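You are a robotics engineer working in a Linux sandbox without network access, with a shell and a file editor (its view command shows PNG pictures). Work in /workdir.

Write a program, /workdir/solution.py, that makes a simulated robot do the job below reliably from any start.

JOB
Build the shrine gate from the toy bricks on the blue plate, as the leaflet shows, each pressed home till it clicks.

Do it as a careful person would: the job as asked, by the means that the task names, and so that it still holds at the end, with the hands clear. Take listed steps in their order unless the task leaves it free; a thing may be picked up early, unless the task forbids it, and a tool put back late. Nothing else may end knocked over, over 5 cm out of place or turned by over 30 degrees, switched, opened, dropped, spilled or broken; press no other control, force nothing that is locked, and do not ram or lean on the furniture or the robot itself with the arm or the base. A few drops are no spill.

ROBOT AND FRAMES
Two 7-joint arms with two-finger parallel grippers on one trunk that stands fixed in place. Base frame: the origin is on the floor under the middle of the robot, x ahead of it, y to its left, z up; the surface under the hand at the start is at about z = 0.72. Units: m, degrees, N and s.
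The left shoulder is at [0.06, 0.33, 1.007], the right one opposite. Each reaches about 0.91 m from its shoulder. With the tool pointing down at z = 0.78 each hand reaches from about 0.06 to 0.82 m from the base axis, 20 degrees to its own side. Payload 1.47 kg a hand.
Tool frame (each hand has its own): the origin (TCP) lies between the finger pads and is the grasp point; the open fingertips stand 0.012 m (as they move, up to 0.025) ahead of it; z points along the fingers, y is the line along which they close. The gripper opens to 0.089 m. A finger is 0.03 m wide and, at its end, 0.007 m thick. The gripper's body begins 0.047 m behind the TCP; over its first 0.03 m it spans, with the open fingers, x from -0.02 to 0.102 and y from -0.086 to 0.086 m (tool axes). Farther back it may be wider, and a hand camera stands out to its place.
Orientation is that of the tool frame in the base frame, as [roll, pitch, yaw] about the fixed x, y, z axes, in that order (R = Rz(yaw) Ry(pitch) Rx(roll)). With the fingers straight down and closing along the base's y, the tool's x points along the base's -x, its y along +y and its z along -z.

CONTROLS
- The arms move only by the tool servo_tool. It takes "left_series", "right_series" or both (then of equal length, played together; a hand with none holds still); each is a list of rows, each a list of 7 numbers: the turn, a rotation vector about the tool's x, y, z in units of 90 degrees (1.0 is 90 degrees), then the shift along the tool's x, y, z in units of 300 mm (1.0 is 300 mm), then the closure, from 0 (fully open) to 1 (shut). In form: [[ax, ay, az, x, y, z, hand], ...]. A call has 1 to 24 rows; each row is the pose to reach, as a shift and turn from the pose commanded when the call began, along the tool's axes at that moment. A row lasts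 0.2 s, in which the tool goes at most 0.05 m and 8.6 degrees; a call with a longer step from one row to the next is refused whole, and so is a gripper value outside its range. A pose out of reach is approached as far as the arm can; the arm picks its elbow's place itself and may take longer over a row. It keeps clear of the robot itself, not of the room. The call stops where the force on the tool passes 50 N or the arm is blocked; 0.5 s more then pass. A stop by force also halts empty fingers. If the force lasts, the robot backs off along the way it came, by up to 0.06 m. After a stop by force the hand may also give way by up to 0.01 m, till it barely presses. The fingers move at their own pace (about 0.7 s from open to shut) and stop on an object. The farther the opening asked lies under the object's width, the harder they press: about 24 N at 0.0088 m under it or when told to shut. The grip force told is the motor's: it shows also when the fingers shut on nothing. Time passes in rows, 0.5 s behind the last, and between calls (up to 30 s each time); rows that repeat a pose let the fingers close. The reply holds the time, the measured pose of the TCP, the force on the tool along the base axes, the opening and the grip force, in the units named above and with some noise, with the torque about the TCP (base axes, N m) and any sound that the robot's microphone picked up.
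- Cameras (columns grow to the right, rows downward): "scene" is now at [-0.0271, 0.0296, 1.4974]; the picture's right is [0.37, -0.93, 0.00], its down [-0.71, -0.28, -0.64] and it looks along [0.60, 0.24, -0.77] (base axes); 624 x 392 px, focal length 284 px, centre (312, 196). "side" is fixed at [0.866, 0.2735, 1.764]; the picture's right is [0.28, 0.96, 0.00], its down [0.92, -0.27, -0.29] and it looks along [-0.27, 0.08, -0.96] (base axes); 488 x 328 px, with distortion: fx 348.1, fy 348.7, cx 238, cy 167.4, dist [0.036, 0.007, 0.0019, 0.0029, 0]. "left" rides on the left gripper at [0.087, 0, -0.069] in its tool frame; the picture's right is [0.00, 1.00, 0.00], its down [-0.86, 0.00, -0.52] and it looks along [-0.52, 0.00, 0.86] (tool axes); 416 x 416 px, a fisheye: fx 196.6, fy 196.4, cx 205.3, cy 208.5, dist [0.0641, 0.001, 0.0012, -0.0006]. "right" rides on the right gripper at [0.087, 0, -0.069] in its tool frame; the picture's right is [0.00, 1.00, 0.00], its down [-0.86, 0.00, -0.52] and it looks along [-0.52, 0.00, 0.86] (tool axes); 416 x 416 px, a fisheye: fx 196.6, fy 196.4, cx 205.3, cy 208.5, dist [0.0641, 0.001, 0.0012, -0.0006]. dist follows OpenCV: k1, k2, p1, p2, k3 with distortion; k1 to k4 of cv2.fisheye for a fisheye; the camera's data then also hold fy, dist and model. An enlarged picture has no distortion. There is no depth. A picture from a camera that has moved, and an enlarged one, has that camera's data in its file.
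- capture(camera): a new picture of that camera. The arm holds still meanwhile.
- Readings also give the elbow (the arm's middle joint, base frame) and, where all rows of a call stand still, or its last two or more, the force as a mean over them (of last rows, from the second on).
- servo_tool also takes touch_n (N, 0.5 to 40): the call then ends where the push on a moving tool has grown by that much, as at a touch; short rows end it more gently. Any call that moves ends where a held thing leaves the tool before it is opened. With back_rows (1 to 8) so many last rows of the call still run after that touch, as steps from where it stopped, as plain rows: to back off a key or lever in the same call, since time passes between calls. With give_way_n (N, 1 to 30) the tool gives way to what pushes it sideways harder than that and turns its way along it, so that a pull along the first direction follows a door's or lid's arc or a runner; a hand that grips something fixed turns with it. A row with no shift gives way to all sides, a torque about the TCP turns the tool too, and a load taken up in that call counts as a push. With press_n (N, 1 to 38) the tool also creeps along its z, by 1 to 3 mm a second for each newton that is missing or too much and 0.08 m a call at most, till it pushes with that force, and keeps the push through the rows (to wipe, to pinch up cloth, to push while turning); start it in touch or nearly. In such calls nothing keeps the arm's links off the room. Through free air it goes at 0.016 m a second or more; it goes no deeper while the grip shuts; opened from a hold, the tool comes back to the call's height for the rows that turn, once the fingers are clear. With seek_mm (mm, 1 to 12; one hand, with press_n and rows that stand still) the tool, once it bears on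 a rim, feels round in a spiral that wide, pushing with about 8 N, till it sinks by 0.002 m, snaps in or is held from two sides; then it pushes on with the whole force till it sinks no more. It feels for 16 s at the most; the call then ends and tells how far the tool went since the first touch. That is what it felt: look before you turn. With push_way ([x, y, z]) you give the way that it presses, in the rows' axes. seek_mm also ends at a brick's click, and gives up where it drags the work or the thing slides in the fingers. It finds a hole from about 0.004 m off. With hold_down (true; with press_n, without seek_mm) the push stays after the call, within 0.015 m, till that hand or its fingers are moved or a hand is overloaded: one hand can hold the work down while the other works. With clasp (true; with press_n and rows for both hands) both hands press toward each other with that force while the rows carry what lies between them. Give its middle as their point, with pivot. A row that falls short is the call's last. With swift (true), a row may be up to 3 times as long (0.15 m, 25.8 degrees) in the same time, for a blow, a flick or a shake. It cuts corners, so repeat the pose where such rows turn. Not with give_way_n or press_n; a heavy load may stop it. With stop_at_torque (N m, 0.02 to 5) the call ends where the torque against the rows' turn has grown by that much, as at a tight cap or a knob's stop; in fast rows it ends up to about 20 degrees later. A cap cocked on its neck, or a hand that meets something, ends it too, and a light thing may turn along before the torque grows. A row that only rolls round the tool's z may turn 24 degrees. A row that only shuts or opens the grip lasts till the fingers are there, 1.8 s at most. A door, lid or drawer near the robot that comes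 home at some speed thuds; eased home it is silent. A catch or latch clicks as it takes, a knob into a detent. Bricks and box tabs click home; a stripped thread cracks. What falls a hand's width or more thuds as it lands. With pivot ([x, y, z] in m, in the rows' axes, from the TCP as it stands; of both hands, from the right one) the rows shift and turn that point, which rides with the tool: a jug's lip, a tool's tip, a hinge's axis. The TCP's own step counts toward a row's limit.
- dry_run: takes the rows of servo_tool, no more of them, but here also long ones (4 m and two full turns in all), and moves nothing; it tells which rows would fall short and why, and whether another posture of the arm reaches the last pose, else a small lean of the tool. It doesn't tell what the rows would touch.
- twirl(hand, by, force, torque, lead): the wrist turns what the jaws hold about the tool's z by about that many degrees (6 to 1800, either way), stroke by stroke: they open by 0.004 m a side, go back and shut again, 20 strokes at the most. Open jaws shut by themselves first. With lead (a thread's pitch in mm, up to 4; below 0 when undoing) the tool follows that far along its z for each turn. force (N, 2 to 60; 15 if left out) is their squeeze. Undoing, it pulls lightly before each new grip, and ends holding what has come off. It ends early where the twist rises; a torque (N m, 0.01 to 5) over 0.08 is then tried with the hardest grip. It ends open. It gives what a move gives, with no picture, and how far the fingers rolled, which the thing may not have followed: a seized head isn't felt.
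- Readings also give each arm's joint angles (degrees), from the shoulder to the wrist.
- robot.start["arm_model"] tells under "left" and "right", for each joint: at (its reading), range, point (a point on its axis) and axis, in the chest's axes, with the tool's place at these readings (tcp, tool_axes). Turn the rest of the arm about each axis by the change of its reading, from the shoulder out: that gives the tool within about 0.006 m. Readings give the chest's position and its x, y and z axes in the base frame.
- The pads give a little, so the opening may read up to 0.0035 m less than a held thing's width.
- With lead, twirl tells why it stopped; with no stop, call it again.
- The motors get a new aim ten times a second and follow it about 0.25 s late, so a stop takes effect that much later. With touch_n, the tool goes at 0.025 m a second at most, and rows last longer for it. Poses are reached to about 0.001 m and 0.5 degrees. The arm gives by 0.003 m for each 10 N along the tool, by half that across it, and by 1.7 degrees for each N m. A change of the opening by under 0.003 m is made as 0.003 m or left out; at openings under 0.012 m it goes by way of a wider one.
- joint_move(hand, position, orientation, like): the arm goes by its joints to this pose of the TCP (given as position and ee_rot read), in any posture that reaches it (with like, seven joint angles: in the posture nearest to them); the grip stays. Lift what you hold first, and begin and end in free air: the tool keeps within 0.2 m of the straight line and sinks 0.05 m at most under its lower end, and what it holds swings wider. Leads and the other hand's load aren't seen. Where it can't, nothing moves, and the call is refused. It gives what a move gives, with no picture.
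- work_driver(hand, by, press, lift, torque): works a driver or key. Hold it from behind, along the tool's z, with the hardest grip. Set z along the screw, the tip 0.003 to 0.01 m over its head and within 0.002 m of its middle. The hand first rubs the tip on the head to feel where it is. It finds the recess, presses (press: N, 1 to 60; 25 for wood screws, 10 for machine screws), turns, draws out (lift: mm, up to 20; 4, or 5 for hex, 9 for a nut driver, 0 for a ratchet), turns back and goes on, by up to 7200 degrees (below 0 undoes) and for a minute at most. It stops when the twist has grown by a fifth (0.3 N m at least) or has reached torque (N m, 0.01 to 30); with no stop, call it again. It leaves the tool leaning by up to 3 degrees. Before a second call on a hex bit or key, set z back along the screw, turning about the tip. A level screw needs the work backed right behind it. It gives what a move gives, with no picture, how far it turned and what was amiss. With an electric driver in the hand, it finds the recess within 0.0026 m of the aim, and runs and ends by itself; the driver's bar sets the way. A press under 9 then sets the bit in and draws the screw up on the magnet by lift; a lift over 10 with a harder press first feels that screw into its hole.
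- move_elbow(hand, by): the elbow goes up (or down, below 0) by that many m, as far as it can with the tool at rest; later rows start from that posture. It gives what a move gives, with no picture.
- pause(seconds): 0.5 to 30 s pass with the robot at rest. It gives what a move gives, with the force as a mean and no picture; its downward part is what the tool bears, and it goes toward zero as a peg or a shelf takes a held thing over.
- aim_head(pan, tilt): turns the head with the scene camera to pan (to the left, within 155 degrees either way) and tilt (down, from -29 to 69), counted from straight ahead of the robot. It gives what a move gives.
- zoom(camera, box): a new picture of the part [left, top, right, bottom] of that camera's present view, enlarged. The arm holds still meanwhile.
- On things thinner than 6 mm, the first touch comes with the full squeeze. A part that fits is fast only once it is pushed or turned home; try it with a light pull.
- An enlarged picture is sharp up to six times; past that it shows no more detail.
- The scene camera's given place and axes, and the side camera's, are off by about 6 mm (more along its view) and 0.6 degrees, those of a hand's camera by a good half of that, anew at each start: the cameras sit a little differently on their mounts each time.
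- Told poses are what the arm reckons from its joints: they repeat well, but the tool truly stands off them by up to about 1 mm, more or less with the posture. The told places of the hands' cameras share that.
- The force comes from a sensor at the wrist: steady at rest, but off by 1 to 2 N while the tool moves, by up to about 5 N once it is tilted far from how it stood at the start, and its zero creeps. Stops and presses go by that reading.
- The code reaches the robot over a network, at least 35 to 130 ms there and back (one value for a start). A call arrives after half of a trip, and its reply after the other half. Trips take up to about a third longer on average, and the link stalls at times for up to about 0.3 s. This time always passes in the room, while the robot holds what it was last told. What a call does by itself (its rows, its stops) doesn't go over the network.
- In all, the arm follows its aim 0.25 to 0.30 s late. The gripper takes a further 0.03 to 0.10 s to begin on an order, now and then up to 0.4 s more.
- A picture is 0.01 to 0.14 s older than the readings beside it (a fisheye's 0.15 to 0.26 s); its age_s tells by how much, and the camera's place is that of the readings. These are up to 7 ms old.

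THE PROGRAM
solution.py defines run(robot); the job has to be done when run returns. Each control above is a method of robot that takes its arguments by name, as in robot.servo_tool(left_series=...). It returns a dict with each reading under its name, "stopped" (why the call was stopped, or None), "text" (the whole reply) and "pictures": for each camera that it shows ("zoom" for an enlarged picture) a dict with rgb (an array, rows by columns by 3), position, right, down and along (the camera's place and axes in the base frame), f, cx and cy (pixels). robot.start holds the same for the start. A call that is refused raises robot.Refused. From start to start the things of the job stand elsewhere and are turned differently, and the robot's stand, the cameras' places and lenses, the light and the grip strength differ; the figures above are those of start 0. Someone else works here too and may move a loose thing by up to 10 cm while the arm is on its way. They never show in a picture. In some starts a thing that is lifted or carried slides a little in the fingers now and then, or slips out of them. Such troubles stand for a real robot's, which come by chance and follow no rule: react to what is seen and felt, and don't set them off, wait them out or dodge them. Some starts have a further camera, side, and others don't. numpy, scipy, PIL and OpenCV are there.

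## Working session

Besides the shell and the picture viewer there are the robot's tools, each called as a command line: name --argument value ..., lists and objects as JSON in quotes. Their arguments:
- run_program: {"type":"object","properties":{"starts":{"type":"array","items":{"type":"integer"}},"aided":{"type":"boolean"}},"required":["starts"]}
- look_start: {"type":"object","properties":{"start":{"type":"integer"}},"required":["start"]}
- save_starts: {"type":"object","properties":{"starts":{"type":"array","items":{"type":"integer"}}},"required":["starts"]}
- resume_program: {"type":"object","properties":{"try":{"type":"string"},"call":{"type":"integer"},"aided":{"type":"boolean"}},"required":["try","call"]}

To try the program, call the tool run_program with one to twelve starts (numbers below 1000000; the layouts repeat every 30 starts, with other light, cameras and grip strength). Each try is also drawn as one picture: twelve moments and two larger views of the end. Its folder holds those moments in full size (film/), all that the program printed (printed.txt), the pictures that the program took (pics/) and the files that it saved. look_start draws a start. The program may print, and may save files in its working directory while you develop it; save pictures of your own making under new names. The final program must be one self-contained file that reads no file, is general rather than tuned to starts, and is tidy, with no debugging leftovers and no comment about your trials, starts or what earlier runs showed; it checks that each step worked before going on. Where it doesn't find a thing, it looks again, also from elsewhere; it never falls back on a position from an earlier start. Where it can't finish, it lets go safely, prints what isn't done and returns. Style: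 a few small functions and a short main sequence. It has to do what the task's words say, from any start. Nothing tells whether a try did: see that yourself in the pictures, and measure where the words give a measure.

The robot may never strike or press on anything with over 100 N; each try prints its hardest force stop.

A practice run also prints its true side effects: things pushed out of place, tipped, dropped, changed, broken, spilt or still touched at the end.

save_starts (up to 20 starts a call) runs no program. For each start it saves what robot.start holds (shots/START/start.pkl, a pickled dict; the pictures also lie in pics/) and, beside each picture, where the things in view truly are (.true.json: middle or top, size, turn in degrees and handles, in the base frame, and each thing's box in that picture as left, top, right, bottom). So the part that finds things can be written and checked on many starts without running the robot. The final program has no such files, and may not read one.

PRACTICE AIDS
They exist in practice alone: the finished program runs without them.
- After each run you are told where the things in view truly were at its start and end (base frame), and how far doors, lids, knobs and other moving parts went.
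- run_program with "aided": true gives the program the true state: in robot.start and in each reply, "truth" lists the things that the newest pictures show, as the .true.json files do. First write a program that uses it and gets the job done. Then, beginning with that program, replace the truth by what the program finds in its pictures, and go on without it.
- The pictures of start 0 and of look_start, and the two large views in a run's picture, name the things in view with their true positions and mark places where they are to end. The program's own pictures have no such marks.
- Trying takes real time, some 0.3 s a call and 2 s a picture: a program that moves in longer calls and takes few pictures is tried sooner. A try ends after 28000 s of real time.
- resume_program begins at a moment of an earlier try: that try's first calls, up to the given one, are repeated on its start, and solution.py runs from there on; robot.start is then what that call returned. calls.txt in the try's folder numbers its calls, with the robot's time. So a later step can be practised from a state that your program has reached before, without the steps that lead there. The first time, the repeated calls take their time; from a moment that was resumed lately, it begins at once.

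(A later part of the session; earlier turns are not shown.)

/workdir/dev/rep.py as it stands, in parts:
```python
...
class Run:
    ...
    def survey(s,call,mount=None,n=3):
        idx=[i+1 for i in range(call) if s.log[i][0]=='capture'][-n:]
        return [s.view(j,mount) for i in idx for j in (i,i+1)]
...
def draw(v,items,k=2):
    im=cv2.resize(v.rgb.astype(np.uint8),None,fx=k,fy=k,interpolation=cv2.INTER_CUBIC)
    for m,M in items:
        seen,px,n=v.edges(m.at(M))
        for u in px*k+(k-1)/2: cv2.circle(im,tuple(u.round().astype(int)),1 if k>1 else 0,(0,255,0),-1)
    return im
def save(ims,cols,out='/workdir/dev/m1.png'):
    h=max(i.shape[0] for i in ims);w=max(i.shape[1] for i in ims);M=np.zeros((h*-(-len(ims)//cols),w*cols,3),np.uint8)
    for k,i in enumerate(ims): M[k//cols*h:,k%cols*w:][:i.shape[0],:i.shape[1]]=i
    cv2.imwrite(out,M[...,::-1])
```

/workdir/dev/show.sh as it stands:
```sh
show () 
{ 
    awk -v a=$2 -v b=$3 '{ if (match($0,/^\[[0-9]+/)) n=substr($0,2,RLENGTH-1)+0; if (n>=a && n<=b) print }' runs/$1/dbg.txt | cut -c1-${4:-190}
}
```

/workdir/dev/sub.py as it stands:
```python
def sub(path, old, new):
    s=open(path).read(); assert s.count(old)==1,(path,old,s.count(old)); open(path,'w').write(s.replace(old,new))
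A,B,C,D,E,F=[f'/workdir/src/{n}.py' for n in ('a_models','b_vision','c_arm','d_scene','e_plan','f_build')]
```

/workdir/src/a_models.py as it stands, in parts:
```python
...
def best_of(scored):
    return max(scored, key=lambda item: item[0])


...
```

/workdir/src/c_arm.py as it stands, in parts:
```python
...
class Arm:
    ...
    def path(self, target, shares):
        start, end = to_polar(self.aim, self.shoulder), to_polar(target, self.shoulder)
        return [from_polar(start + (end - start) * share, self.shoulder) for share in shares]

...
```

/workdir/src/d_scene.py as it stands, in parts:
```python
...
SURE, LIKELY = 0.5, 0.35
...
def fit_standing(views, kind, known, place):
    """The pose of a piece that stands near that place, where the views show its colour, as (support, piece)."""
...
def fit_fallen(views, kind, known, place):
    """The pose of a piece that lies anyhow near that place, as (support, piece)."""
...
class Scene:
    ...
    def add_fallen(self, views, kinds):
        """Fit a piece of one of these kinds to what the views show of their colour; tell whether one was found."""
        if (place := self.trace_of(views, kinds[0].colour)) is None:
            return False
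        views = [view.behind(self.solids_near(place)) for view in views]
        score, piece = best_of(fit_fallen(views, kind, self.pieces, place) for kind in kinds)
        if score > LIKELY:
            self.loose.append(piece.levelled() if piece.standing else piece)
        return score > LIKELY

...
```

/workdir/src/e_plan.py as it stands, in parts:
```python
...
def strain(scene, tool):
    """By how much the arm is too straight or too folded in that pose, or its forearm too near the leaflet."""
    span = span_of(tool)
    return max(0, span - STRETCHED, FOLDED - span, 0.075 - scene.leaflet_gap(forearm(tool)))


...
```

```bash
cd /workdir && python3 - <<'EOF'
import sys;sys.path.insert(0,'dev')
from sub import *
sub(D,'''        score, piece = best_of(fit_fallen(views, kind, self.pieces, place) for kind in kinds)
''','''        fits = [fit_standing(views, kind, self.pieces, place) for kind in kinds]
        if best_of(fits)[0] < SURE + 0.05:
            fits += [fit_fallen(views, kind, self.pieces, place) for kind in kinds]
        score, piece = best_of(fits)
''')
EOF
cat > /tmp/v.py <<'EOF'
import sys;sys.path.insert(0,'/workdir/dev')
from rep import *
R=Run('025_start105');v0=R.survey(13);vs=R.survey(32)
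P=R.start['pictures'];print(P.keys())
ims=[draw(v,[],1) for v in (v0[0],v0[1],vs[1],vs[3])]
ims+=[np.asarray(P[k]['rgb']) for k in P if k in('scene','side','left')]
save(ims,3)
for t in R.start['truth']:
    if t['centre'][1]>.45: print(t['name'],t['centre'],t['yaw'],t.get('tilt'),t['size'])
EOF
python3 /tmp/v.py; ls runs/025_start105; tail -3 runs/025_start105/printed.txt
```

```text
dict_keys(['scene', 'right', 'left', 'side'])
grey two-by-two brick [0.618, 0.565, 0.732] -108.0 0 [0.032, 0.032, 0.023]
red two-by-two brick [0.729, 0.624, 0.732] -118.0 0 [0.032, 0.032, 0.023]
yellow two-by-two brick [0.555, 0.581, 0.732] -108.0 0 [0.032, 0.032, 0.023]
red two-by-two brick [0.681, 0.519, 0.732] 126.0 0 [0.032, 0.032, 0.023]
black two-by-three sloped brick [0.748, 0.509, 0.732] 61.0 0 [0.048, 0.032, 0.023]
leaflet [0.37, 0.546, 0.866] 158.0 4 [0.42, 0.193, 0.265]
calls.txt
dbg.txt
film
film.png
log.pkl
ov_022_b.jpg
ov_032_fallen1.jpg
ov_032_fallen3.jpg
ov_032_fallen5.jpg
ov_041_fallen1.jpg
ov_041_fallen3.jpg
ov_041_fallen5.jpg
ov_050_fallen1.jpg
ov_050_fallen3.jpg
ov_050_fallen5.jpg
ov_055_b.jpg
ov_077_fallen1.jpg
ov_077_fallen3.jpg
ov_077_fallen5.jpg
ov_082_b.jpg
ov_103_fallen1.jpg
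ov_103_fallen3.jpg
ov_103_fallen5.jpg
ov_112_fallen1.jpg
ov_112_fallen3.jpg
ov_112_fallen5.jpg
ov_117_b.jpg
ov_137_fallen1.jpg
ov_137_fallen3.jpg
ov_137_fallen5.jpg
ov_142_b.jpg
ov_163_fallen1.jpg
ov_163_fallen3.jpg
ov_163_fallen5.jpg
ov_172_fallen1.jpg
ov_172_fallen3.jpg
ov_172_fallen5.jpg
ov_177_b.jpg
ov_197_fallen1.jpg
ov_197_fallen3.jpg
ov_197_fallen5.jpg
ov_202_b.jpg
ov_222_fallen1.jpg
ov_222_fallen3.jpg
ov_222_fallen5.jpg
ov_231_fallen1.jpg
ov_231_fallen3.jpg
ov_231_fallen5.jpg
ov_236_b.jpg
ov_256_fallen1.jpg
ov_256_fallen3.jpg
ov_256_fallen5.jpg
ov_279_fallen1.jpg
ov_279_fallen3.jpg
ov_279_fallen5.jpg
ov_283_b.jpg
ov_289_b.jpg
ov_289_h.jpg
ov_296_b.jpg
ov_296_h.jpg
ov_308_b.jpg
ov_326_b.jpg
ov_333_b.jpg
ov_333_h.jpg
ov_340_b.jpg
ov_340_h.jpg
ov_352_b.jpg
ov_358_b.jpg
ov_358_h.jpg
ov_365_b.jpg
ov_365_h.jpg
ov_378_b.jpg
ov_385_b.jpg
ov_385_h.jpg
ov_392_b.jpg
ov_392_h.jpg
ov_405_b.jpg
ov_413_b.jpg
ov_413_h.jpg
ov_420_b.jpg
ov_420_h.jpg
ov_433_b.jpg
ov_457_fallen1.jpg
ov_457_fallen3.jpg
ov_457_fallen5.jpg
ov_461_b.jpg
ov_468_b.jpg
ov_468_h.jpg
ov_475_b.jpg
ov_475_h.jpg
ov_487_b.jpg
ov_494_b.jpg
ov_494_h.jpg
ov_501_b.jpg
ov_501_h.jpg
ov_515_b.jpg
ov_530_b.jpg
ov_538_b.jpg
ov_538_h.jpg
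ov_545_b.jpg
ov_545_h.jpg
ov_557_b.jpg
ov_565_b.jpg
ov_565_h.jpg
ov_572_b.jpg
ov_572_h.jpg
ov_584_b.jpg
ov_597_b.jpg
ov_605_b.jpg
ov_605_h.jpg
ov_612_b.jpg
ov_612_h.jpg
ov_624_b.jpg
ov_636_b.jpg
ov_644_b.jpg
ov_644_h.jpg
ov_651_b.jpg
ov_651_h.jpg
ov_686_b.jpg
ov_694_b.jpg
ov_694_h.jpg
ov_701_b.jpg
ov_701_h.jpg
ov_715_b.jpg
ov_723_b.jpg
ov_723_h.jpg
ov_730_b.jpg
ov_730_h.jpg
ov_743_b.jpg
ov_756_b.jpg
ov_764_b.jpg
ov_764_h.jpg
ov_771_b.jpg
ov_771_h.jpg
pics
printed.txt
solution.py
Setback: no black 2x4 brick is in sight that can be gripped.
  recover at 672 step 11
The shrine gate is built.
```

View /workdir/dev/m1.png

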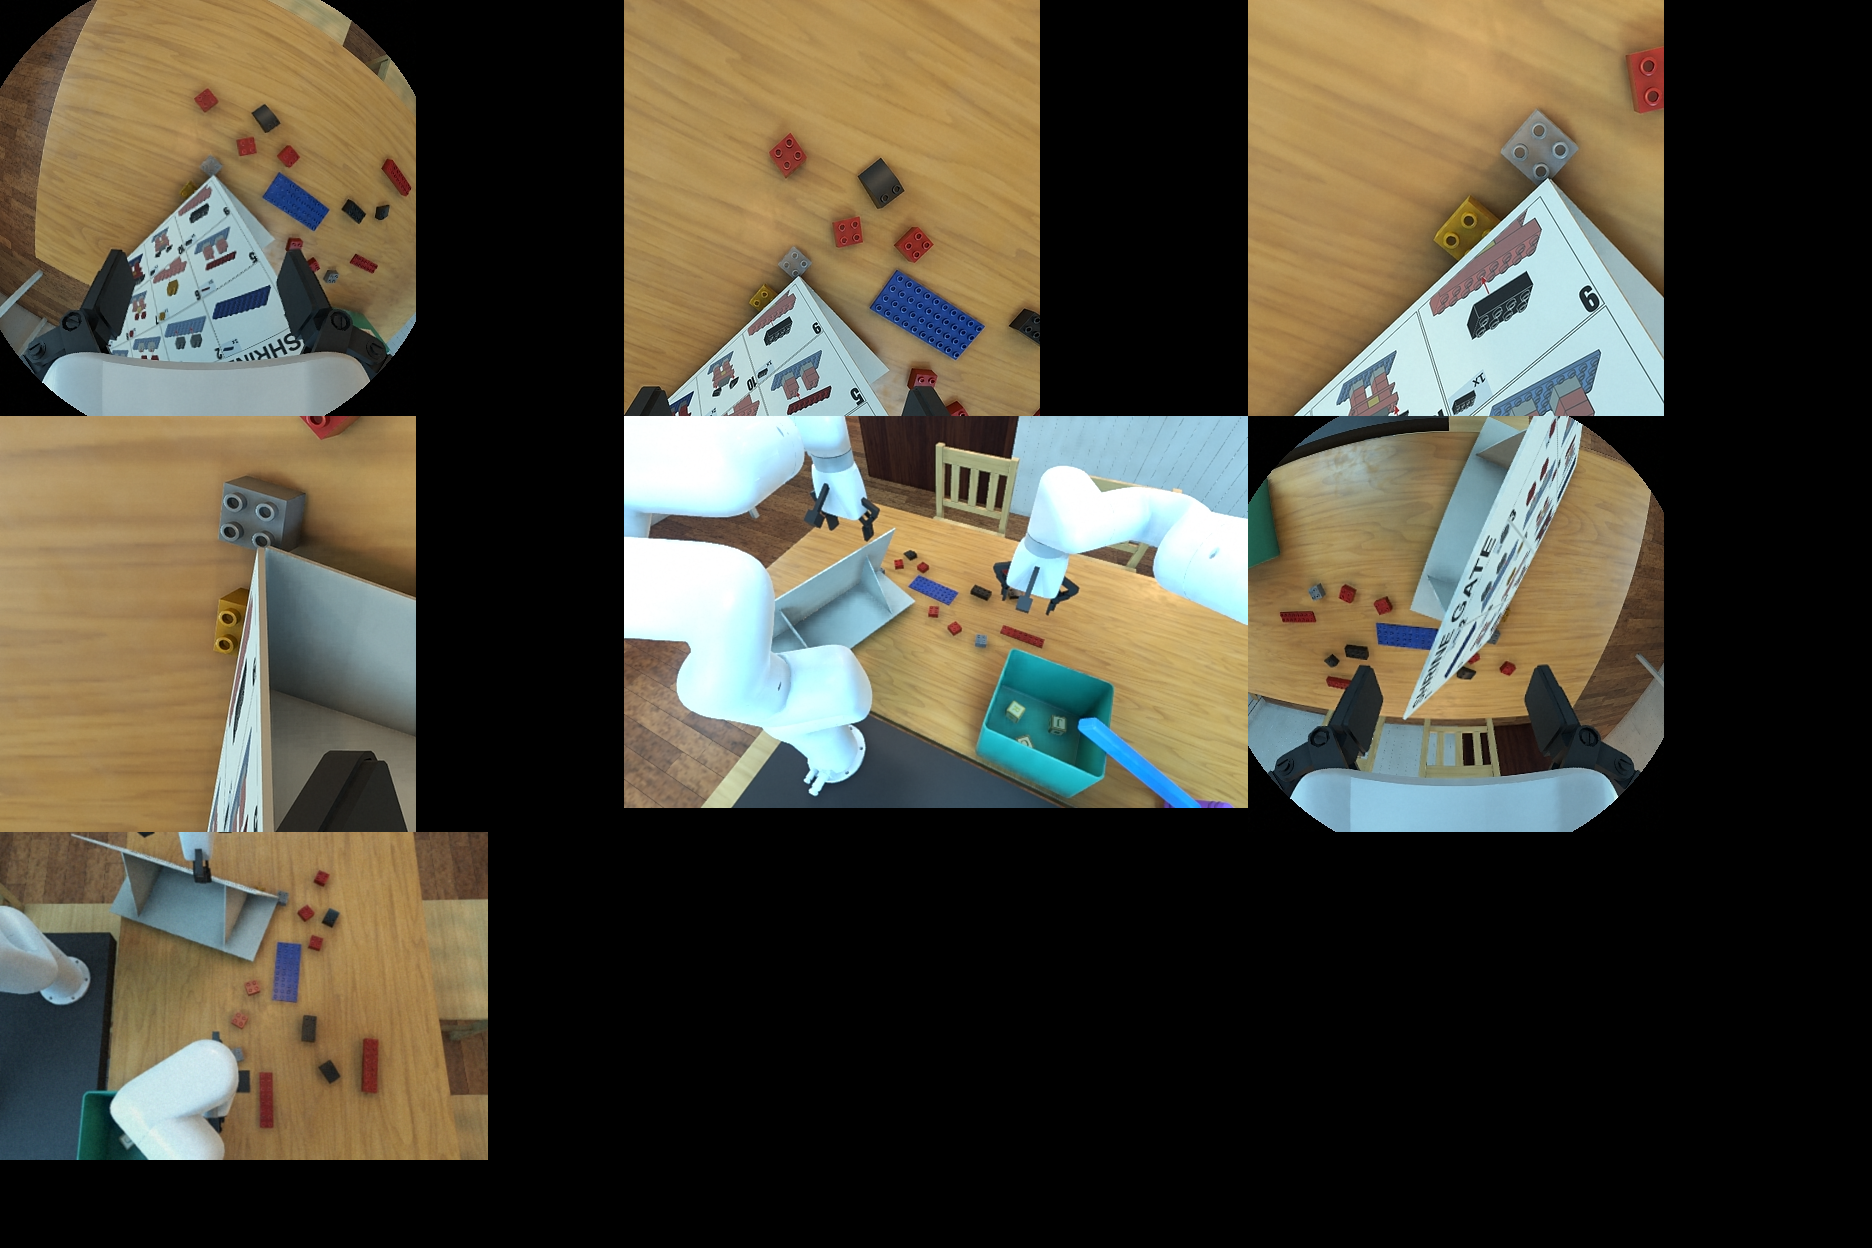

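```bash
cd /workdir && . dev/show.sh && show 027_start104 50 62 150; grep -h "feel_height rise" runs/027*/dbg.txt | awk '{print $5}' | sort -n | awk '{a[NR]=$1} END{print NR, a[1],a[2],a[3],a[int(NR*.05)],a[int(NR/2)],a[int(NR*.95)],a[NR-2],a[NR-1],a[NR]}'; sed -i 's/0.075 - scene.leaflet_gap/0.09 - scene.leaflet_gap/' src/e_plan.py; timeout 500 python3 dev/t11.py | grep -E "FAIL|LOOP|roll1[4-9]|roll2" | cut -c1-200
```

```text
[53 125s]     4 z=0.7506  F [0.1, -0.3, -0.1] w 0.042  
[54 126s]      z=0.7505  F [0.1, 0.1, 0.3] w 0.0315  
[55 127s] pick w 0.0315 [84, 'P85'] cpu 0.3
[57 130s] sight held [ 0.82 -0.1   0.03 -0.   -0.01  0.32] base [0.22 0.49 0.   0.   0.   0.01] [87, 'P87', 89, 53, 72, 62, 61, 86, 'P87'] cpu 1.1
[59 135s]     3 z=0.7766 off [ 0.45  2.32 19.57] tilt [0.01 0.1 ] yaw 0.3 F [-0.2, 0.2, 0.6] w 0.0253  the force on the tool 
[60 136s]     L z=0.7766 off [ 0.34  2.58 19.57] tilt [-0.1  0.5] yaw 0.3 F [0.2, 0.6, 4.9] w 0.0253  
[61 137s] feel_height FAILED the grey 2x2 brick did not meet the studs of its seat []
Setback: the grey 2x2 brick did not meet the studs of its seat.
  recover at 61 step 0
168 -1.60 -1.18 -1.11 -0.90 -0.36 0.13 0.48 0.50 1.42
2 0:2x3 r727 roll2 p0>660; 0:2x8 r395 roll0 p5>460; 0:2x8 r781 roll16 p0>660 64 11
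3 0:2x2 r517 roll0 p0>460; 0:2x2 r708 roll0 p5>660; 0:2x2 r727 roll0 p10>660; 0:2x8 r737 roll0 p10>660; 0:2x3 r725 roll2 p10>600 -1 8
14 0:2x2 r735 roll0 p10>540; 0:2x3 r727 roll2 p5>660 9 2
15 ['0:2x3 r707 roll0 p5>660', '0:2x2 r611 roll0 p20>580', '0:2x8 r779 roll14 p10>660', '0:2x2 r561 roll16 p5>640', '1:2x2 r576 roll0 p10>580', '1:2x2 r580 roll0 p10>580', '1:2x2 r580 roll0 p10>580', 
16 0:2x2 r737 roll0 p10>660; 0:2x3 r720 roll2 p0>600; 0:2x8 r719 roll2 p0>560 7 10
23 0:2x3 r777 roll16 p0>620 28 2
29 0:2x2 r524 roll0 p0>580; 0:2x2 r749 roll0 p15>660; 0:2x3 r732 roll2 p5>620; 0:2x8 r775 roll0 p25>660 -13 8
```

```bash
cd /workdir; ls; ls dev src; wc -l src/*.py; cat dev/mk.sh
```

```text
dev
pics
runs
shots
solution.py
src
start0
dev:
col.py
debug.py
exp.py
exp1.py
geo.py
heard.py
lay.py
leaf.py
lib0.py
m1.png
mk.sh
mont.py
mount0.pkl
mount31.pkl
mount37.pkl
mount42.pkl
mount53.pkl
mount54.pkl
moved.py
press.py
rep.py
rolls.py
show.sh
slips.py
src_v2
src_v3
src_v4
sub.py
summ.py
t1.py
t10.py
t11.py
t12.py
t13.py
t14.py
t15.py
t16.py
t17.py
t18.py
t19.py
t2.py
t20.py
t21.py
t22.py
t23.py
t24.py
t25.py
t26.py
t27.py
t28.py
t28b.py
t29.py
t3.py
t30.py
t31.py
t32.py
t33.py
t34.py
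t4.py
t5.py
t6.py
t7.py
t8.py
t9.py
tamps.py
trace.py
truth.py
v0.py
x_drop.py
x_elb.py
x_pop.py
x_reach.py
x_tamp.py

src:
a_models.py
b_vision.py
c_arm.py
d_scene.py
e_plan.py
f_build.py
  210 src/a_models.py
  211 src/b_vision.py
  172 src/c_arm.py
  258 src/d_scene.py
  191 src/e_plan.py
  277 src/f_build.py
 1319 total
#!/bin/bash
cd /workdir
cat src/a_models.py src/b_vision.py src/c_arm.py src/d_scene.py src/e_plan.py src/f_build.py > solution.py
for f in "$@"; do cat dev/$f.py >> solution.py; done
python3 -c "import ast;ast.parse(open('solution.py').read())" && wc -l solution.py
```

```bash
cd /workdir; cat src/a_models.py src/b_vision.py
```

```text
"""Build the shrine gate from toy bricks with the left arm and its hand camera."""
import contextlib
import copy
import functools
import itertools
import re
from dataclasses import dataclass

import cv2
import numpy as np
from scipy import ndimage
from scipy.optimize import least_squares
from scipy.spatial import cKDTree
from scipy.spatial.transform import Rotation

PITCH, BRICK, PLATE, STUD = 0.016, 0.0192, 0.0064, 0.0042
STUD_RINGS, TUBE_RINGS = (0.0029, 0.0047), (0.0048, 0.0065)
WALL, ROUNDING = 0.0032, 0.00025
TABLE = 0.72
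SHOULDER, UPPER_ARM, FOREARM = np.array([0.06, 0.33, 1.007]), 0.298, 0.351
FOLDED, STRETCHED = 0.32, 0.643
FULL_OPENING = 0.0887
DEG = np.pi / 180


class Setback(Exception):
    """A step did not work out."""


# ---------------------------------------------------------------- geometry

def pose(shift=(0, 0, 0), turn=(0, 0, 0)):
    matrix = np.eye(4)
    matrix[:3, :3] = Rotation.from_rotvec(turn).as_matrix()
    matrix[:3, 3] = shift
    return matrix


def level(x, y, z, yaw=0.0):
    return pose((x, y, z), (0, 0, yaw))


def raised(matrix, height):
    return pose((0, 0, height)) @ matrix


def apply(matrix, points):
    return np.asarray(points) @ matrix[:3, :3].T + matrix[:3, 3]


def turn_of(matrix):
    return Rotation.from_matrix(matrix[:3, :3]).as_rotvec()


def vector_of(matrix):
    return np.r_[matrix[:3, 3], turn_of(matrix)]


def yaw_of(matrix):
    return np.arctan2(matrix[1, 0], matrix[0, 0])


def wrap(angle):
    return (angle + np.pi) % (2 * np.pi) - np.pi


def spread(reach, step):
    count = int(round(reach / step))
    return np.arange(-count, count + 1) * step


def grid(*axes):
    return np.stack(np.meshgrid(*axes, indexing="ij"), -1).reshape(-1, len(axes))


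def best_of(scored):
    return max(scored, key=lambda item: item[0])


inv, norm = np.linalg.inv, np.linalg.norm
DOWN = pose(turn=(np.pi, 0, 0))
CUBE_TURNS = [pose(turn=turn) for turn in Rotation.create_group("O").as_rotvec()]


@dataclass
class Model:
    """Edge samples (straight ones and stud rings) and the convex solids that can hide them."""
    points: np.ndarray
    tangents: np.ndarray
    straight: np.ndarray
    solids: list

    def at(self, matrix):
        back = inv(matrix)
        return Model(apply(matrix, self.points), self.tangents @ matrix[:3, :3].T,
                     self.straight, [planes @ back for planes in self.solids])

    def __add__(self, other):
        return Model(np.r_[self.points, other.points], np.r_[self.tangents, other.tangents],
                     np.r_[self.straight, other.straight], self.solids + other.solids)


def lines(segments, spacing=0.002, solids=()):
    points, tangents = [], []
    for start, end in np.array(segments):
        count = max(1, int(norm(end - start) / spacing))
        points += [start + (end - start) * (k + 0.5) / count for k in range(count)]
        tangents += [(end - start) / norm(end - start)] * count
    return Model(np.array(points), np.array(tangents), np.ones(len(points), bool), list(solids))


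def prism(profile, low, high, spacing=0.002):
    """A convex x-z profile (counter-clockwise) drawn out along y from low to high."""
    segments, planes = [], [(0, -1, 0, low), (0, 1, 0, -high)]
    for (x0, z0), (x1, z1) in zip(profile, profile[1:] + profile[:1]):
        segments += [((x0, y, z0), (x1, y, z1)) for y in (low, high)] + [((x0, low, z0), (x0, high, z0))]
        normal = np.array([z1 - z0, 0, x0 - x1]) / np.hypot(z1 - z0, x0 - x1)
        planes.append((*normal, -normal @ (x0, 0, z0)))
    return lines(segments, spacing, [np.array(planes)])


def block(xs, ys, zs, spacing=0.002):
    return prism([(xs[0], zs[0]), (xs[1], zs[0]), (xs[1], zs[1]), (xs[0], zs[1])], *ys, spacing)


def rings(centres, radii):
    angles = (np.arange(12) + 0.5) * np.pi / 6
    out = np.c_[np.cos(angles), np.sin(angles), 0 * angles]
    points = np.concatenate([centre + radius * out for centre in centres for radius in radii])
    tangents = np.tile(np.cross((0, 0, 1), out), (len(centres) * len(radii), 1))
    return Model(points, tangents, np.zeros(len(points), bool), [])


class Kind:
    """A sort of piece. Its origin is the middle of its underside; a slope falls toward +x."""

    def __init__(self, name, colour, long, wide, height, sloped=False):
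        self.name, self.colour, self.height, self.sloped = name, colour, height, sloped
        self.length, self.width = long * PITCH, wide * PITCH
        self.size = np.array([self.length, self.width, height + STUD])
        self.symmetry = 1 if sloped else 4 if long == wide else 2
        x, y = self.length / 2 - ROUNDING, self.width / 2 - ROUNDING
        top = [(x, PLATE), (PITCH - x, height)] if sloped else [(x, height)]
        columns, rows = ((np.arange(count) - (count - 1) / 2) * PITCH for count in (long, wide))
        studs = rings(grid(columns[:1] if sloped else columns, rows, [height + STUD]), STUD_RINGS)
        tubes = rings(grid(columns[1:] - PITCH / 2, rows[1:] - PITCH / 2, [0]), TUBE_RINGS)
        rim = (self.size / 2 - WALL) * [(1, 1, 0), (-1, 1, 0), (-1, -1, 0), (1, -1, 0), (1, 1, 0)]
        self.model = prism([(-x, 0), (x, 0), *top, (-x, height)], -y, y) + studs + tubes + lines([*zip(rim, rim[1:])])


BASE = Kind("blue base plate", "blue", 10, 4, PLATE)
GREY = Kind("grey 2x2 brick", "grey", 2, 2, BRICK)
RED = Kind("red 2x2 brick", "red", 2, 2, BRICK)
YELLOW = Kind("yellow 2x2 brick", "yellow", 2, 2, BRICK)
TIE = Kind("red 2x8 plate", "red", 8, 2, PLATE)
LINTEL = Kind("red 2x8 brick", "red", 8, 2, BRICK)
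RIDGE = Kind("black 2x4 brick", "black", 4, 2, BRICK)
SLOPE = Kind("black 2x3 slope", "black", 3, 2, BRICK, sloped=True)
LOOSE_KINDS = (GREY, RED, YELLOW, TIE, LINTEL, RIDGE, SLOPE)


@dataclass(eq=False)
class Step:
    """One piece of the leaflet: how many studs along the base plate it sits, and on how many bricks and plates."""
    kind: Kind
    along: float
    bricks: int
    plates: int
    beside: bool = False

    @property
    def seat(self):
        return level(self.along * PITCH, 0, self.bricks * BRICK + self.plates * PLATE, np.pi * (self.along < 0))


LEAFLET = [
    Step(GREY, 2, 0, 1), Step(GREY, -2, 0, 1),
    Step(RED, 2, 1, 1), Step(RED, -2, 1, 1),
    Step(RED, 2, 2, 1), Step(RED, -2, 2, 1),
    Step(TIE, 0, 3, 1),
    Step(YELLOW, 0, 3, 2),
    Step(RED, 2, 3, 2, beside=True), Step(RED, -2, 3, 2, beside=True),
    Step(LINTEL, 0, 4, 2),
    Step(RIDGE, 0, 5, 2),
    Step(SLOPE, 3.5, 5, 2, beside=True), Step(SLOPE, -3.5, 5, 2, beside=True),
]


def assembly(steps):
    return sum((step.kind.model.at(step.seat) for step in steps), BASE.model)


def tip_length(opening):
    """How far the fingertips stand ahead of the TCP: they swing on links as they close."""
    return np.sqrt(0.055 ** 2 - (opening / 2 - 0.009) ** 2) - 0.030


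GRIPPER_BODY = block((-0.039, 0.039), (-0.05, 0.05), (-0.15, -0.047), 0.012)
HAND_BULK = (GRIPPER_BODY + block((0.04, 0.102), (-0.025, 0.025), (-0.12, -0.047), 0.012)
             + block((-0.05, 0.05), (-0.05, 0.05), (-0.26, -0.15), 0.025))


def fingers(opening):
    """Both fingers with their links, in the tool frame."""
    tip, inner = tip_length(opening), opening / 2
    finger = (block((-0.0155, 0.0155), (inner, inner + 0.0075), (tip - 0.016, tip), 0.005)
              + block((-0.0155, 0.0155), (inner, inner + 0.013), (tip - 0.036, tip - 0.016), 0.005)
              + block((-0.018, 0.018), (inner, inner + 0.022), (tip - 0.052, tip - 0.036), 0.008)
              + block((-0.02, 0.02), (inner, inner + 0.042), (-0.09, tip - 0.052), 0.008))
    return finger + finger.at(level(0, 0, 0, np.pi))

# ---------------------------------------------------------------- vision

COLOURS = ("wood", "blue", "red", "yellow", "black", "grey", "other")


def colour_labels(rgb):
    """Index into COLOURS for each pixel, judged against the table's wood in the same picture."""
    rgb = cv2.GaussianBlur(rgb, (0, 0), 0.7) + 6
    red, green, blue = rgb.transpose(2, 0, 1)
    wood = (green > 60) & (green < red * 1.02) & (green > red * 0.72) & (blue > green * 0.45) & (blue < green * 0.82)
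    table = np.median(rgb[wood], 0) if wood.mean() > 0.02 else np.array([156.0, 136, 90])
    red, light, blue = np.log(rgb / table).transpose(2, 0, 1)
    warm, cold = red - light, blue - light
    tests = [cold > 0.72, warm + 0.45 * cold > 0.27, (cold < -0.26) & (light > -0.8), light < -0.65,
             (cold > 0.3) & (light < 0.12), (cold > 0.25) | (warm < -0.2)]
    return np.select(tests, range(1, len(COLOURS)), 0)


def hidden(points, eye, solids):
    """Which points have one of the convex solids between them and the eye."""
    covered = np.zeros(len(points), bool)
    for planes in solids:
        start = planes[:, :3] @ points.T + planes[:, 3:] + 0.0002
        rate = (planes[:, :3] @ eye + planes[:, 3] + 0.0002)[:, None] - start
        cross = -start / np.where(abs(rate) < 1e-12, 1e-12, rate)
        covered |= np.where(rate < 0, cross, 0).max(0, initial=0) < np.where(rate >= 0, cross, 1).min(0, initial=1)
    return covered


def camera_pose(picture):
    axes = np.array([picture["right"], picture["down"], picture["along"]]).T
    return pose(picture["position"], Rotation.from_matrix(axes).as_rotvec())


def through_lens(lens, local):
    """Pixels of points given in the camera's frame."""
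    if lens.get("model") == "fisheye":
        radius = np.maximum(norm(local[..., :2], axis=-1, keepdims=True), 1e-9)
        angle = np.arctan2(radius, local[..., 2:])
        flat = local[..., :2] / radius * angle * np.polyval([*lens["dist"][::-1], 1], angle ** 2)
    else:
        flat = local[..., :2] / np.maximum(local[..., 2:], 1e-3)
    return flat * (lens["f"], lens.get("fy", lens["f"])) + (lens["cx"], lens["cy"])


class View:
    """A picture of the hand camera, with its corrected pose and the solids that block it."""

    def __init__(self, picture, mount, blockers):
        self.lens, self.blockers, self.tensors = picture, blockers, {}
        self.rgb = np.asarray(picture["rgb"], np.float32)
        self.fisheye = picture.get("model") == "fisheye"
        self.told = camera_pose(picture)
        self.pose = self.told @ mount

    @property
    def eye(self):
        return self.pose[:3, 3]

    def behind(self, solids):
        view = copy.copy(self)
        view.blockers = self.blockers + solids
        return view

    def project(self, points):
        return through_lens(self.lens, (points - self.eye) @ self.pose[:3, :3])

    def scale(self, point):
        """Pixels per metre at a point."""
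        return self.lens["f"] / (norm(point - self.eye) if self.fisheye else (point - self.eye) @ self.pose[:3, 2])

    def sees(self, points, solids=()):
        pixels, size = self.project(points), np.array(self.rgb.shape[1::-1])
        seen = ((pixels > 3) & (pixels < size - 4)).all(1)
        if self.fisheye:
            seen &= norm(pixels - size / 2, axis=1) < 0.52 * size[0]
        seen[seen] = ~hidden(points[seen], self.eye, [*self.blockers, *solids])
        return seen

    def read(self, image, pixels):
        column = np.clip(np.rint(pixels[..., 0]).astype(int), 0, image.shape[1] - 1)
        row = np.clip(np.rint(pixels[..., 1]).astype(int), 0, image.shape[0] - 1)
        return image[row, column]

    def edges(self, model):
        """The visible edge samples of a placed model: their mask, pixels and normals in the picture."""
        seen = self.sees(model.points, model.solids)
        pixels = self.project(model.points[seen])
        along = self.project(model.points[seen] + 1e-4 * model.tangents[seen]) - pixels
        return seen, pixels, along[:, ::-1] * (1, -1) / np.maximum(norm(along, axis=1, keepdims=True), 1e-9)

    def contrast(self, pixels, normals, blur):
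        """How clearly (0 to 1) the picture shows an edge across these normals."""
        blur = max(0.7, round(blur * 2) / 2)
        if blur not in self.tensors:
            smooth = cv2.GaussianBlur(np.sqrt(self.rgb + 10) * 20 * blur, (0, 0), blur)
            down, right = np.gradient(smooth, axis=(0, 1))
            self.tensors[blur] = np.dstack([(right * right).sum(2), (right * down).sum(2), (down * down).sum(2)])
        tensor, (x, y) = self.read(self.tensors[blur], pixels), normals.T
        across = np.maximum(tensor[..., 0] * x * x + 2 * tensor[..., 1] * x * y + tensor[..., 2] * y * y, 0)
        strength = np.maximum(np.sqrt(across) - np.sqrt(abs(tensor[..., 0] + tensor[..., 2] - across)), 0)
        return strength / (strength + 5)

    def nearest_edge(self, pixels, normals, window):
        """Offset along each normal to the best edge within the window, and that edge's strength."""
        offsets = spread(window + 1, 0.5)
        line = pixels[:, None] + normals[:, None] * offsets[:, None]
        side = normals[:, None, ::-1] * (1, -1)
        profile = sum(cv2.remap(self.rgb, (line + k * side).astype(np.float32), None, cv2.INTER_CUBIC,
                                borderMode=cv2.BORDER_REPLICATE) for k in (-1, 0, 1)) / 3
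        slope = norm(profile[:, 2:] - profile[:, :-2], axis=2)
        before, middle, after = slope[:, :-2], slope[:, 1:-1], slope[:, 2:]
        peaks = middle * ((middle >= before) & (middle >= after))
        best = np.arange(len(pixels)), np.argmax(peaks * np.exp(-(offsets[2:-2] / window) ** 2), 1)
        bend = np.minimum(before[best] - 2 * middle[best] + after[best], -1e-6)
        return offsets[2:-2][best[1]] + np.clip((before[best] - after[best]) / bend / 4, -0.25, 0.25), peaks[best]


def search(views, model, guesses, shifts, blur):
    """For each guess the shift that lays the model's edges best on the pictures, best first."""
    found = []
    for guess in guesses:
        placed, total, count = model.at(guess), np.zeros(len(shifts)), 10
        for view in views:
            seen, _, normals = view.edges(placed)
            some = np.arange(seen.sum())[::1 + seen.sum() // 400]
            weights = np.where(model.straight[seen][some], 1, 0.3)
            pixels = view.project(placed.points[seen][some] + shifts[:, None])
            total += view.contrast(pixels, normals[some], blur * view.scale(guess[:3, 3])) @ weights
            count += weights.sum()
        found.append((total.max() / count, pose(shifts[total.argmax()]) @ guess))
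    return [matrix for _, matrix in sorted(found, key=lambda item: -item[0])]


def refine(views, model, start, slack, anchor=None):
    """Fit a pose to the edges. slack: how far it may leave the anchor, in m and rad along its own axes."""
    anchor = start if anchor is None else anchor
    state, slack = vector_of(inv(anchor) @ start), np.array(slack)
    for reach in (0.0014, 0.001, 0.0007, 0.0005, 0.0003):
        sights = [(view, *view.edges(model.at(anchor @ pose(state[:3], state[3:])))) for view in views]
        sights = [(view, model.points[seen], normals) for view, seen, _, normals in sights if seen.any()]
        for _ in range(3):
            poses = [anchor @ pose(s[:3], s[3:]) for s in state + np.r_[np.zeros((1, 6)), np.eye(6) * 1e-5]]
            normal, pull = np.diag(slack ** -2), -state / slack ** 2
            for view, points, normals in sights:
                pixels, *nudged = view.project(np.array([apply(matrix, points) for matrix in poses]))
                window = max(1.5, reach * view.scale(apply(poses[0], points.mean(0))))
                miss, strength = view.nearest_edge(pixels, normals, window)
                rates = ((nudged - pixels) * normals).sum(2) / 1e-5
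                weight = strength ** 2 / (strength ** 2 + 36) / (1 + (miss / (0.35 * window)) ** 2)
                normal, pull = normal + (rates * weight) @ rates.T, pull + rates @ (weight * miss)
            state = state + np.linalg.solve(normal, pull)
    return anchor @ pose(state[:3], state[3:])


def support(views, model, matrix):
    """The share of the model's visible edges that the pictures confirm."""
    placed, hits = model.at(matrix), [np.zeros(10)]
    for view in views:
        seen, pixels, normals = view.edges(placed)
        if seen.any():
            near = max(0.7, 0.00025 * view.scale(placed.points[seen].mean(0)))
            miss, strength = view.nearest_edge(pixels, normals, 2.5 * near)
            hits.append((abs(miss) < near) * strength ** 2 / (strength ** 2 + 25))
    return np.concatenate(hits).mean()


def best_fit(views, model, starts, slack, anchor=None):
    """The best of the fits from several starts, as (support, pose)."""
    fits = [refine(views, model, start, slack, anchor) for start in starts]
    return best_of((support(views, model, fit), fit) for fit in fits)


def polish(views, model, fit, slack, anchor=None):
    """Fit again from all around, since the rings of the studs allow false fits close to the true one."""
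    nudges = np.array([(0, 0), (1, 0), (-1, 0), (0, 1), (0, -1)]) * 0.0013
    return best_fit(views, model, [fit @ level(*nudge, 0) for nudge in nudges], slack, anchor)


ON_TABLE = (0.01, 0.01, 0.0004, 0.15 * DEG, 0.15 * DEG, 10 * DEG)
NEAR = (0.01, 0.01, 0.00001, 0.003 * DEG, 0.003 * DEG, 10 * DEG)
SEEMING = (0.01, 0.01, 0.002, 0.25 * DEG, 0.25 * DEG, 10 * DEG)
FREE = (0.01, 0.01, 0.01, 2 * DEG, 2 * DEG, 10 * DEG)
ANYHOW = (0.005, 0.005, 0.005, 8 * DEG, 8 * DEG, 8 * DEG)


def match_on_table(views, model, guess, reach, turns, slack=ON_TABLE, keep=1):
    """Search coarsely around a level pose, fit the best few turns and return the winner as (support, pose)."""
    steps, guesses = spread(reach, 0.002), [guess @ level(0, 0, 0, turn) for turn in turns]
    return best_fit(views, model, search(views, model, guesses, grid(steps, steps, [0]), 0.001)[:keep], slack)


def match_closely(views, model, guess, reach, turns):
    return polish(views, model, match_on_table(views, model, guess, reach, turns, NEAR)[1], NEAR)


def match_freely(views, model, guess):
    """Fit a model that seems to be off in every way, as it does to a camera that is not calibrated yet."""
    steps, guesses = spread(0.016, 0.002), [raised(guess, rise) for rise in spread(0.012, 0.003)]
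    starts = search(views, model, guesses, grid(steps, steps, [0]), 0.001)[:4]
    return polish(views, model, best_fit(views, model, starts, FREE)[1], FREE)


def match_in_hand(views, model, tool, sink):
    """Fit a model given in the tool's frame. It may have slid in the fingers, but along them only as far as sink."""
    guesses = [tool @ pose(turn=(0, pitch, 0)) for pitch in spread(8 * DEG, 4 * DEG)]
    shifts = grid(spread(0.008, 0.001), [0], spread(sink, 0.001)) @ tool[:3, :3].T
    starts = [tool, *search(views, model, guesses, shifts, 0.0006)[:3]]
    slack = (0.004, 0.001, 0.00001 + sink / 3, 0.03 * DEG, 0.4 * DEG, 0.3 * DEG)
    return polish(views, model, best_fit(views, model, starts, slack, tool)[1], slack, tool)
```

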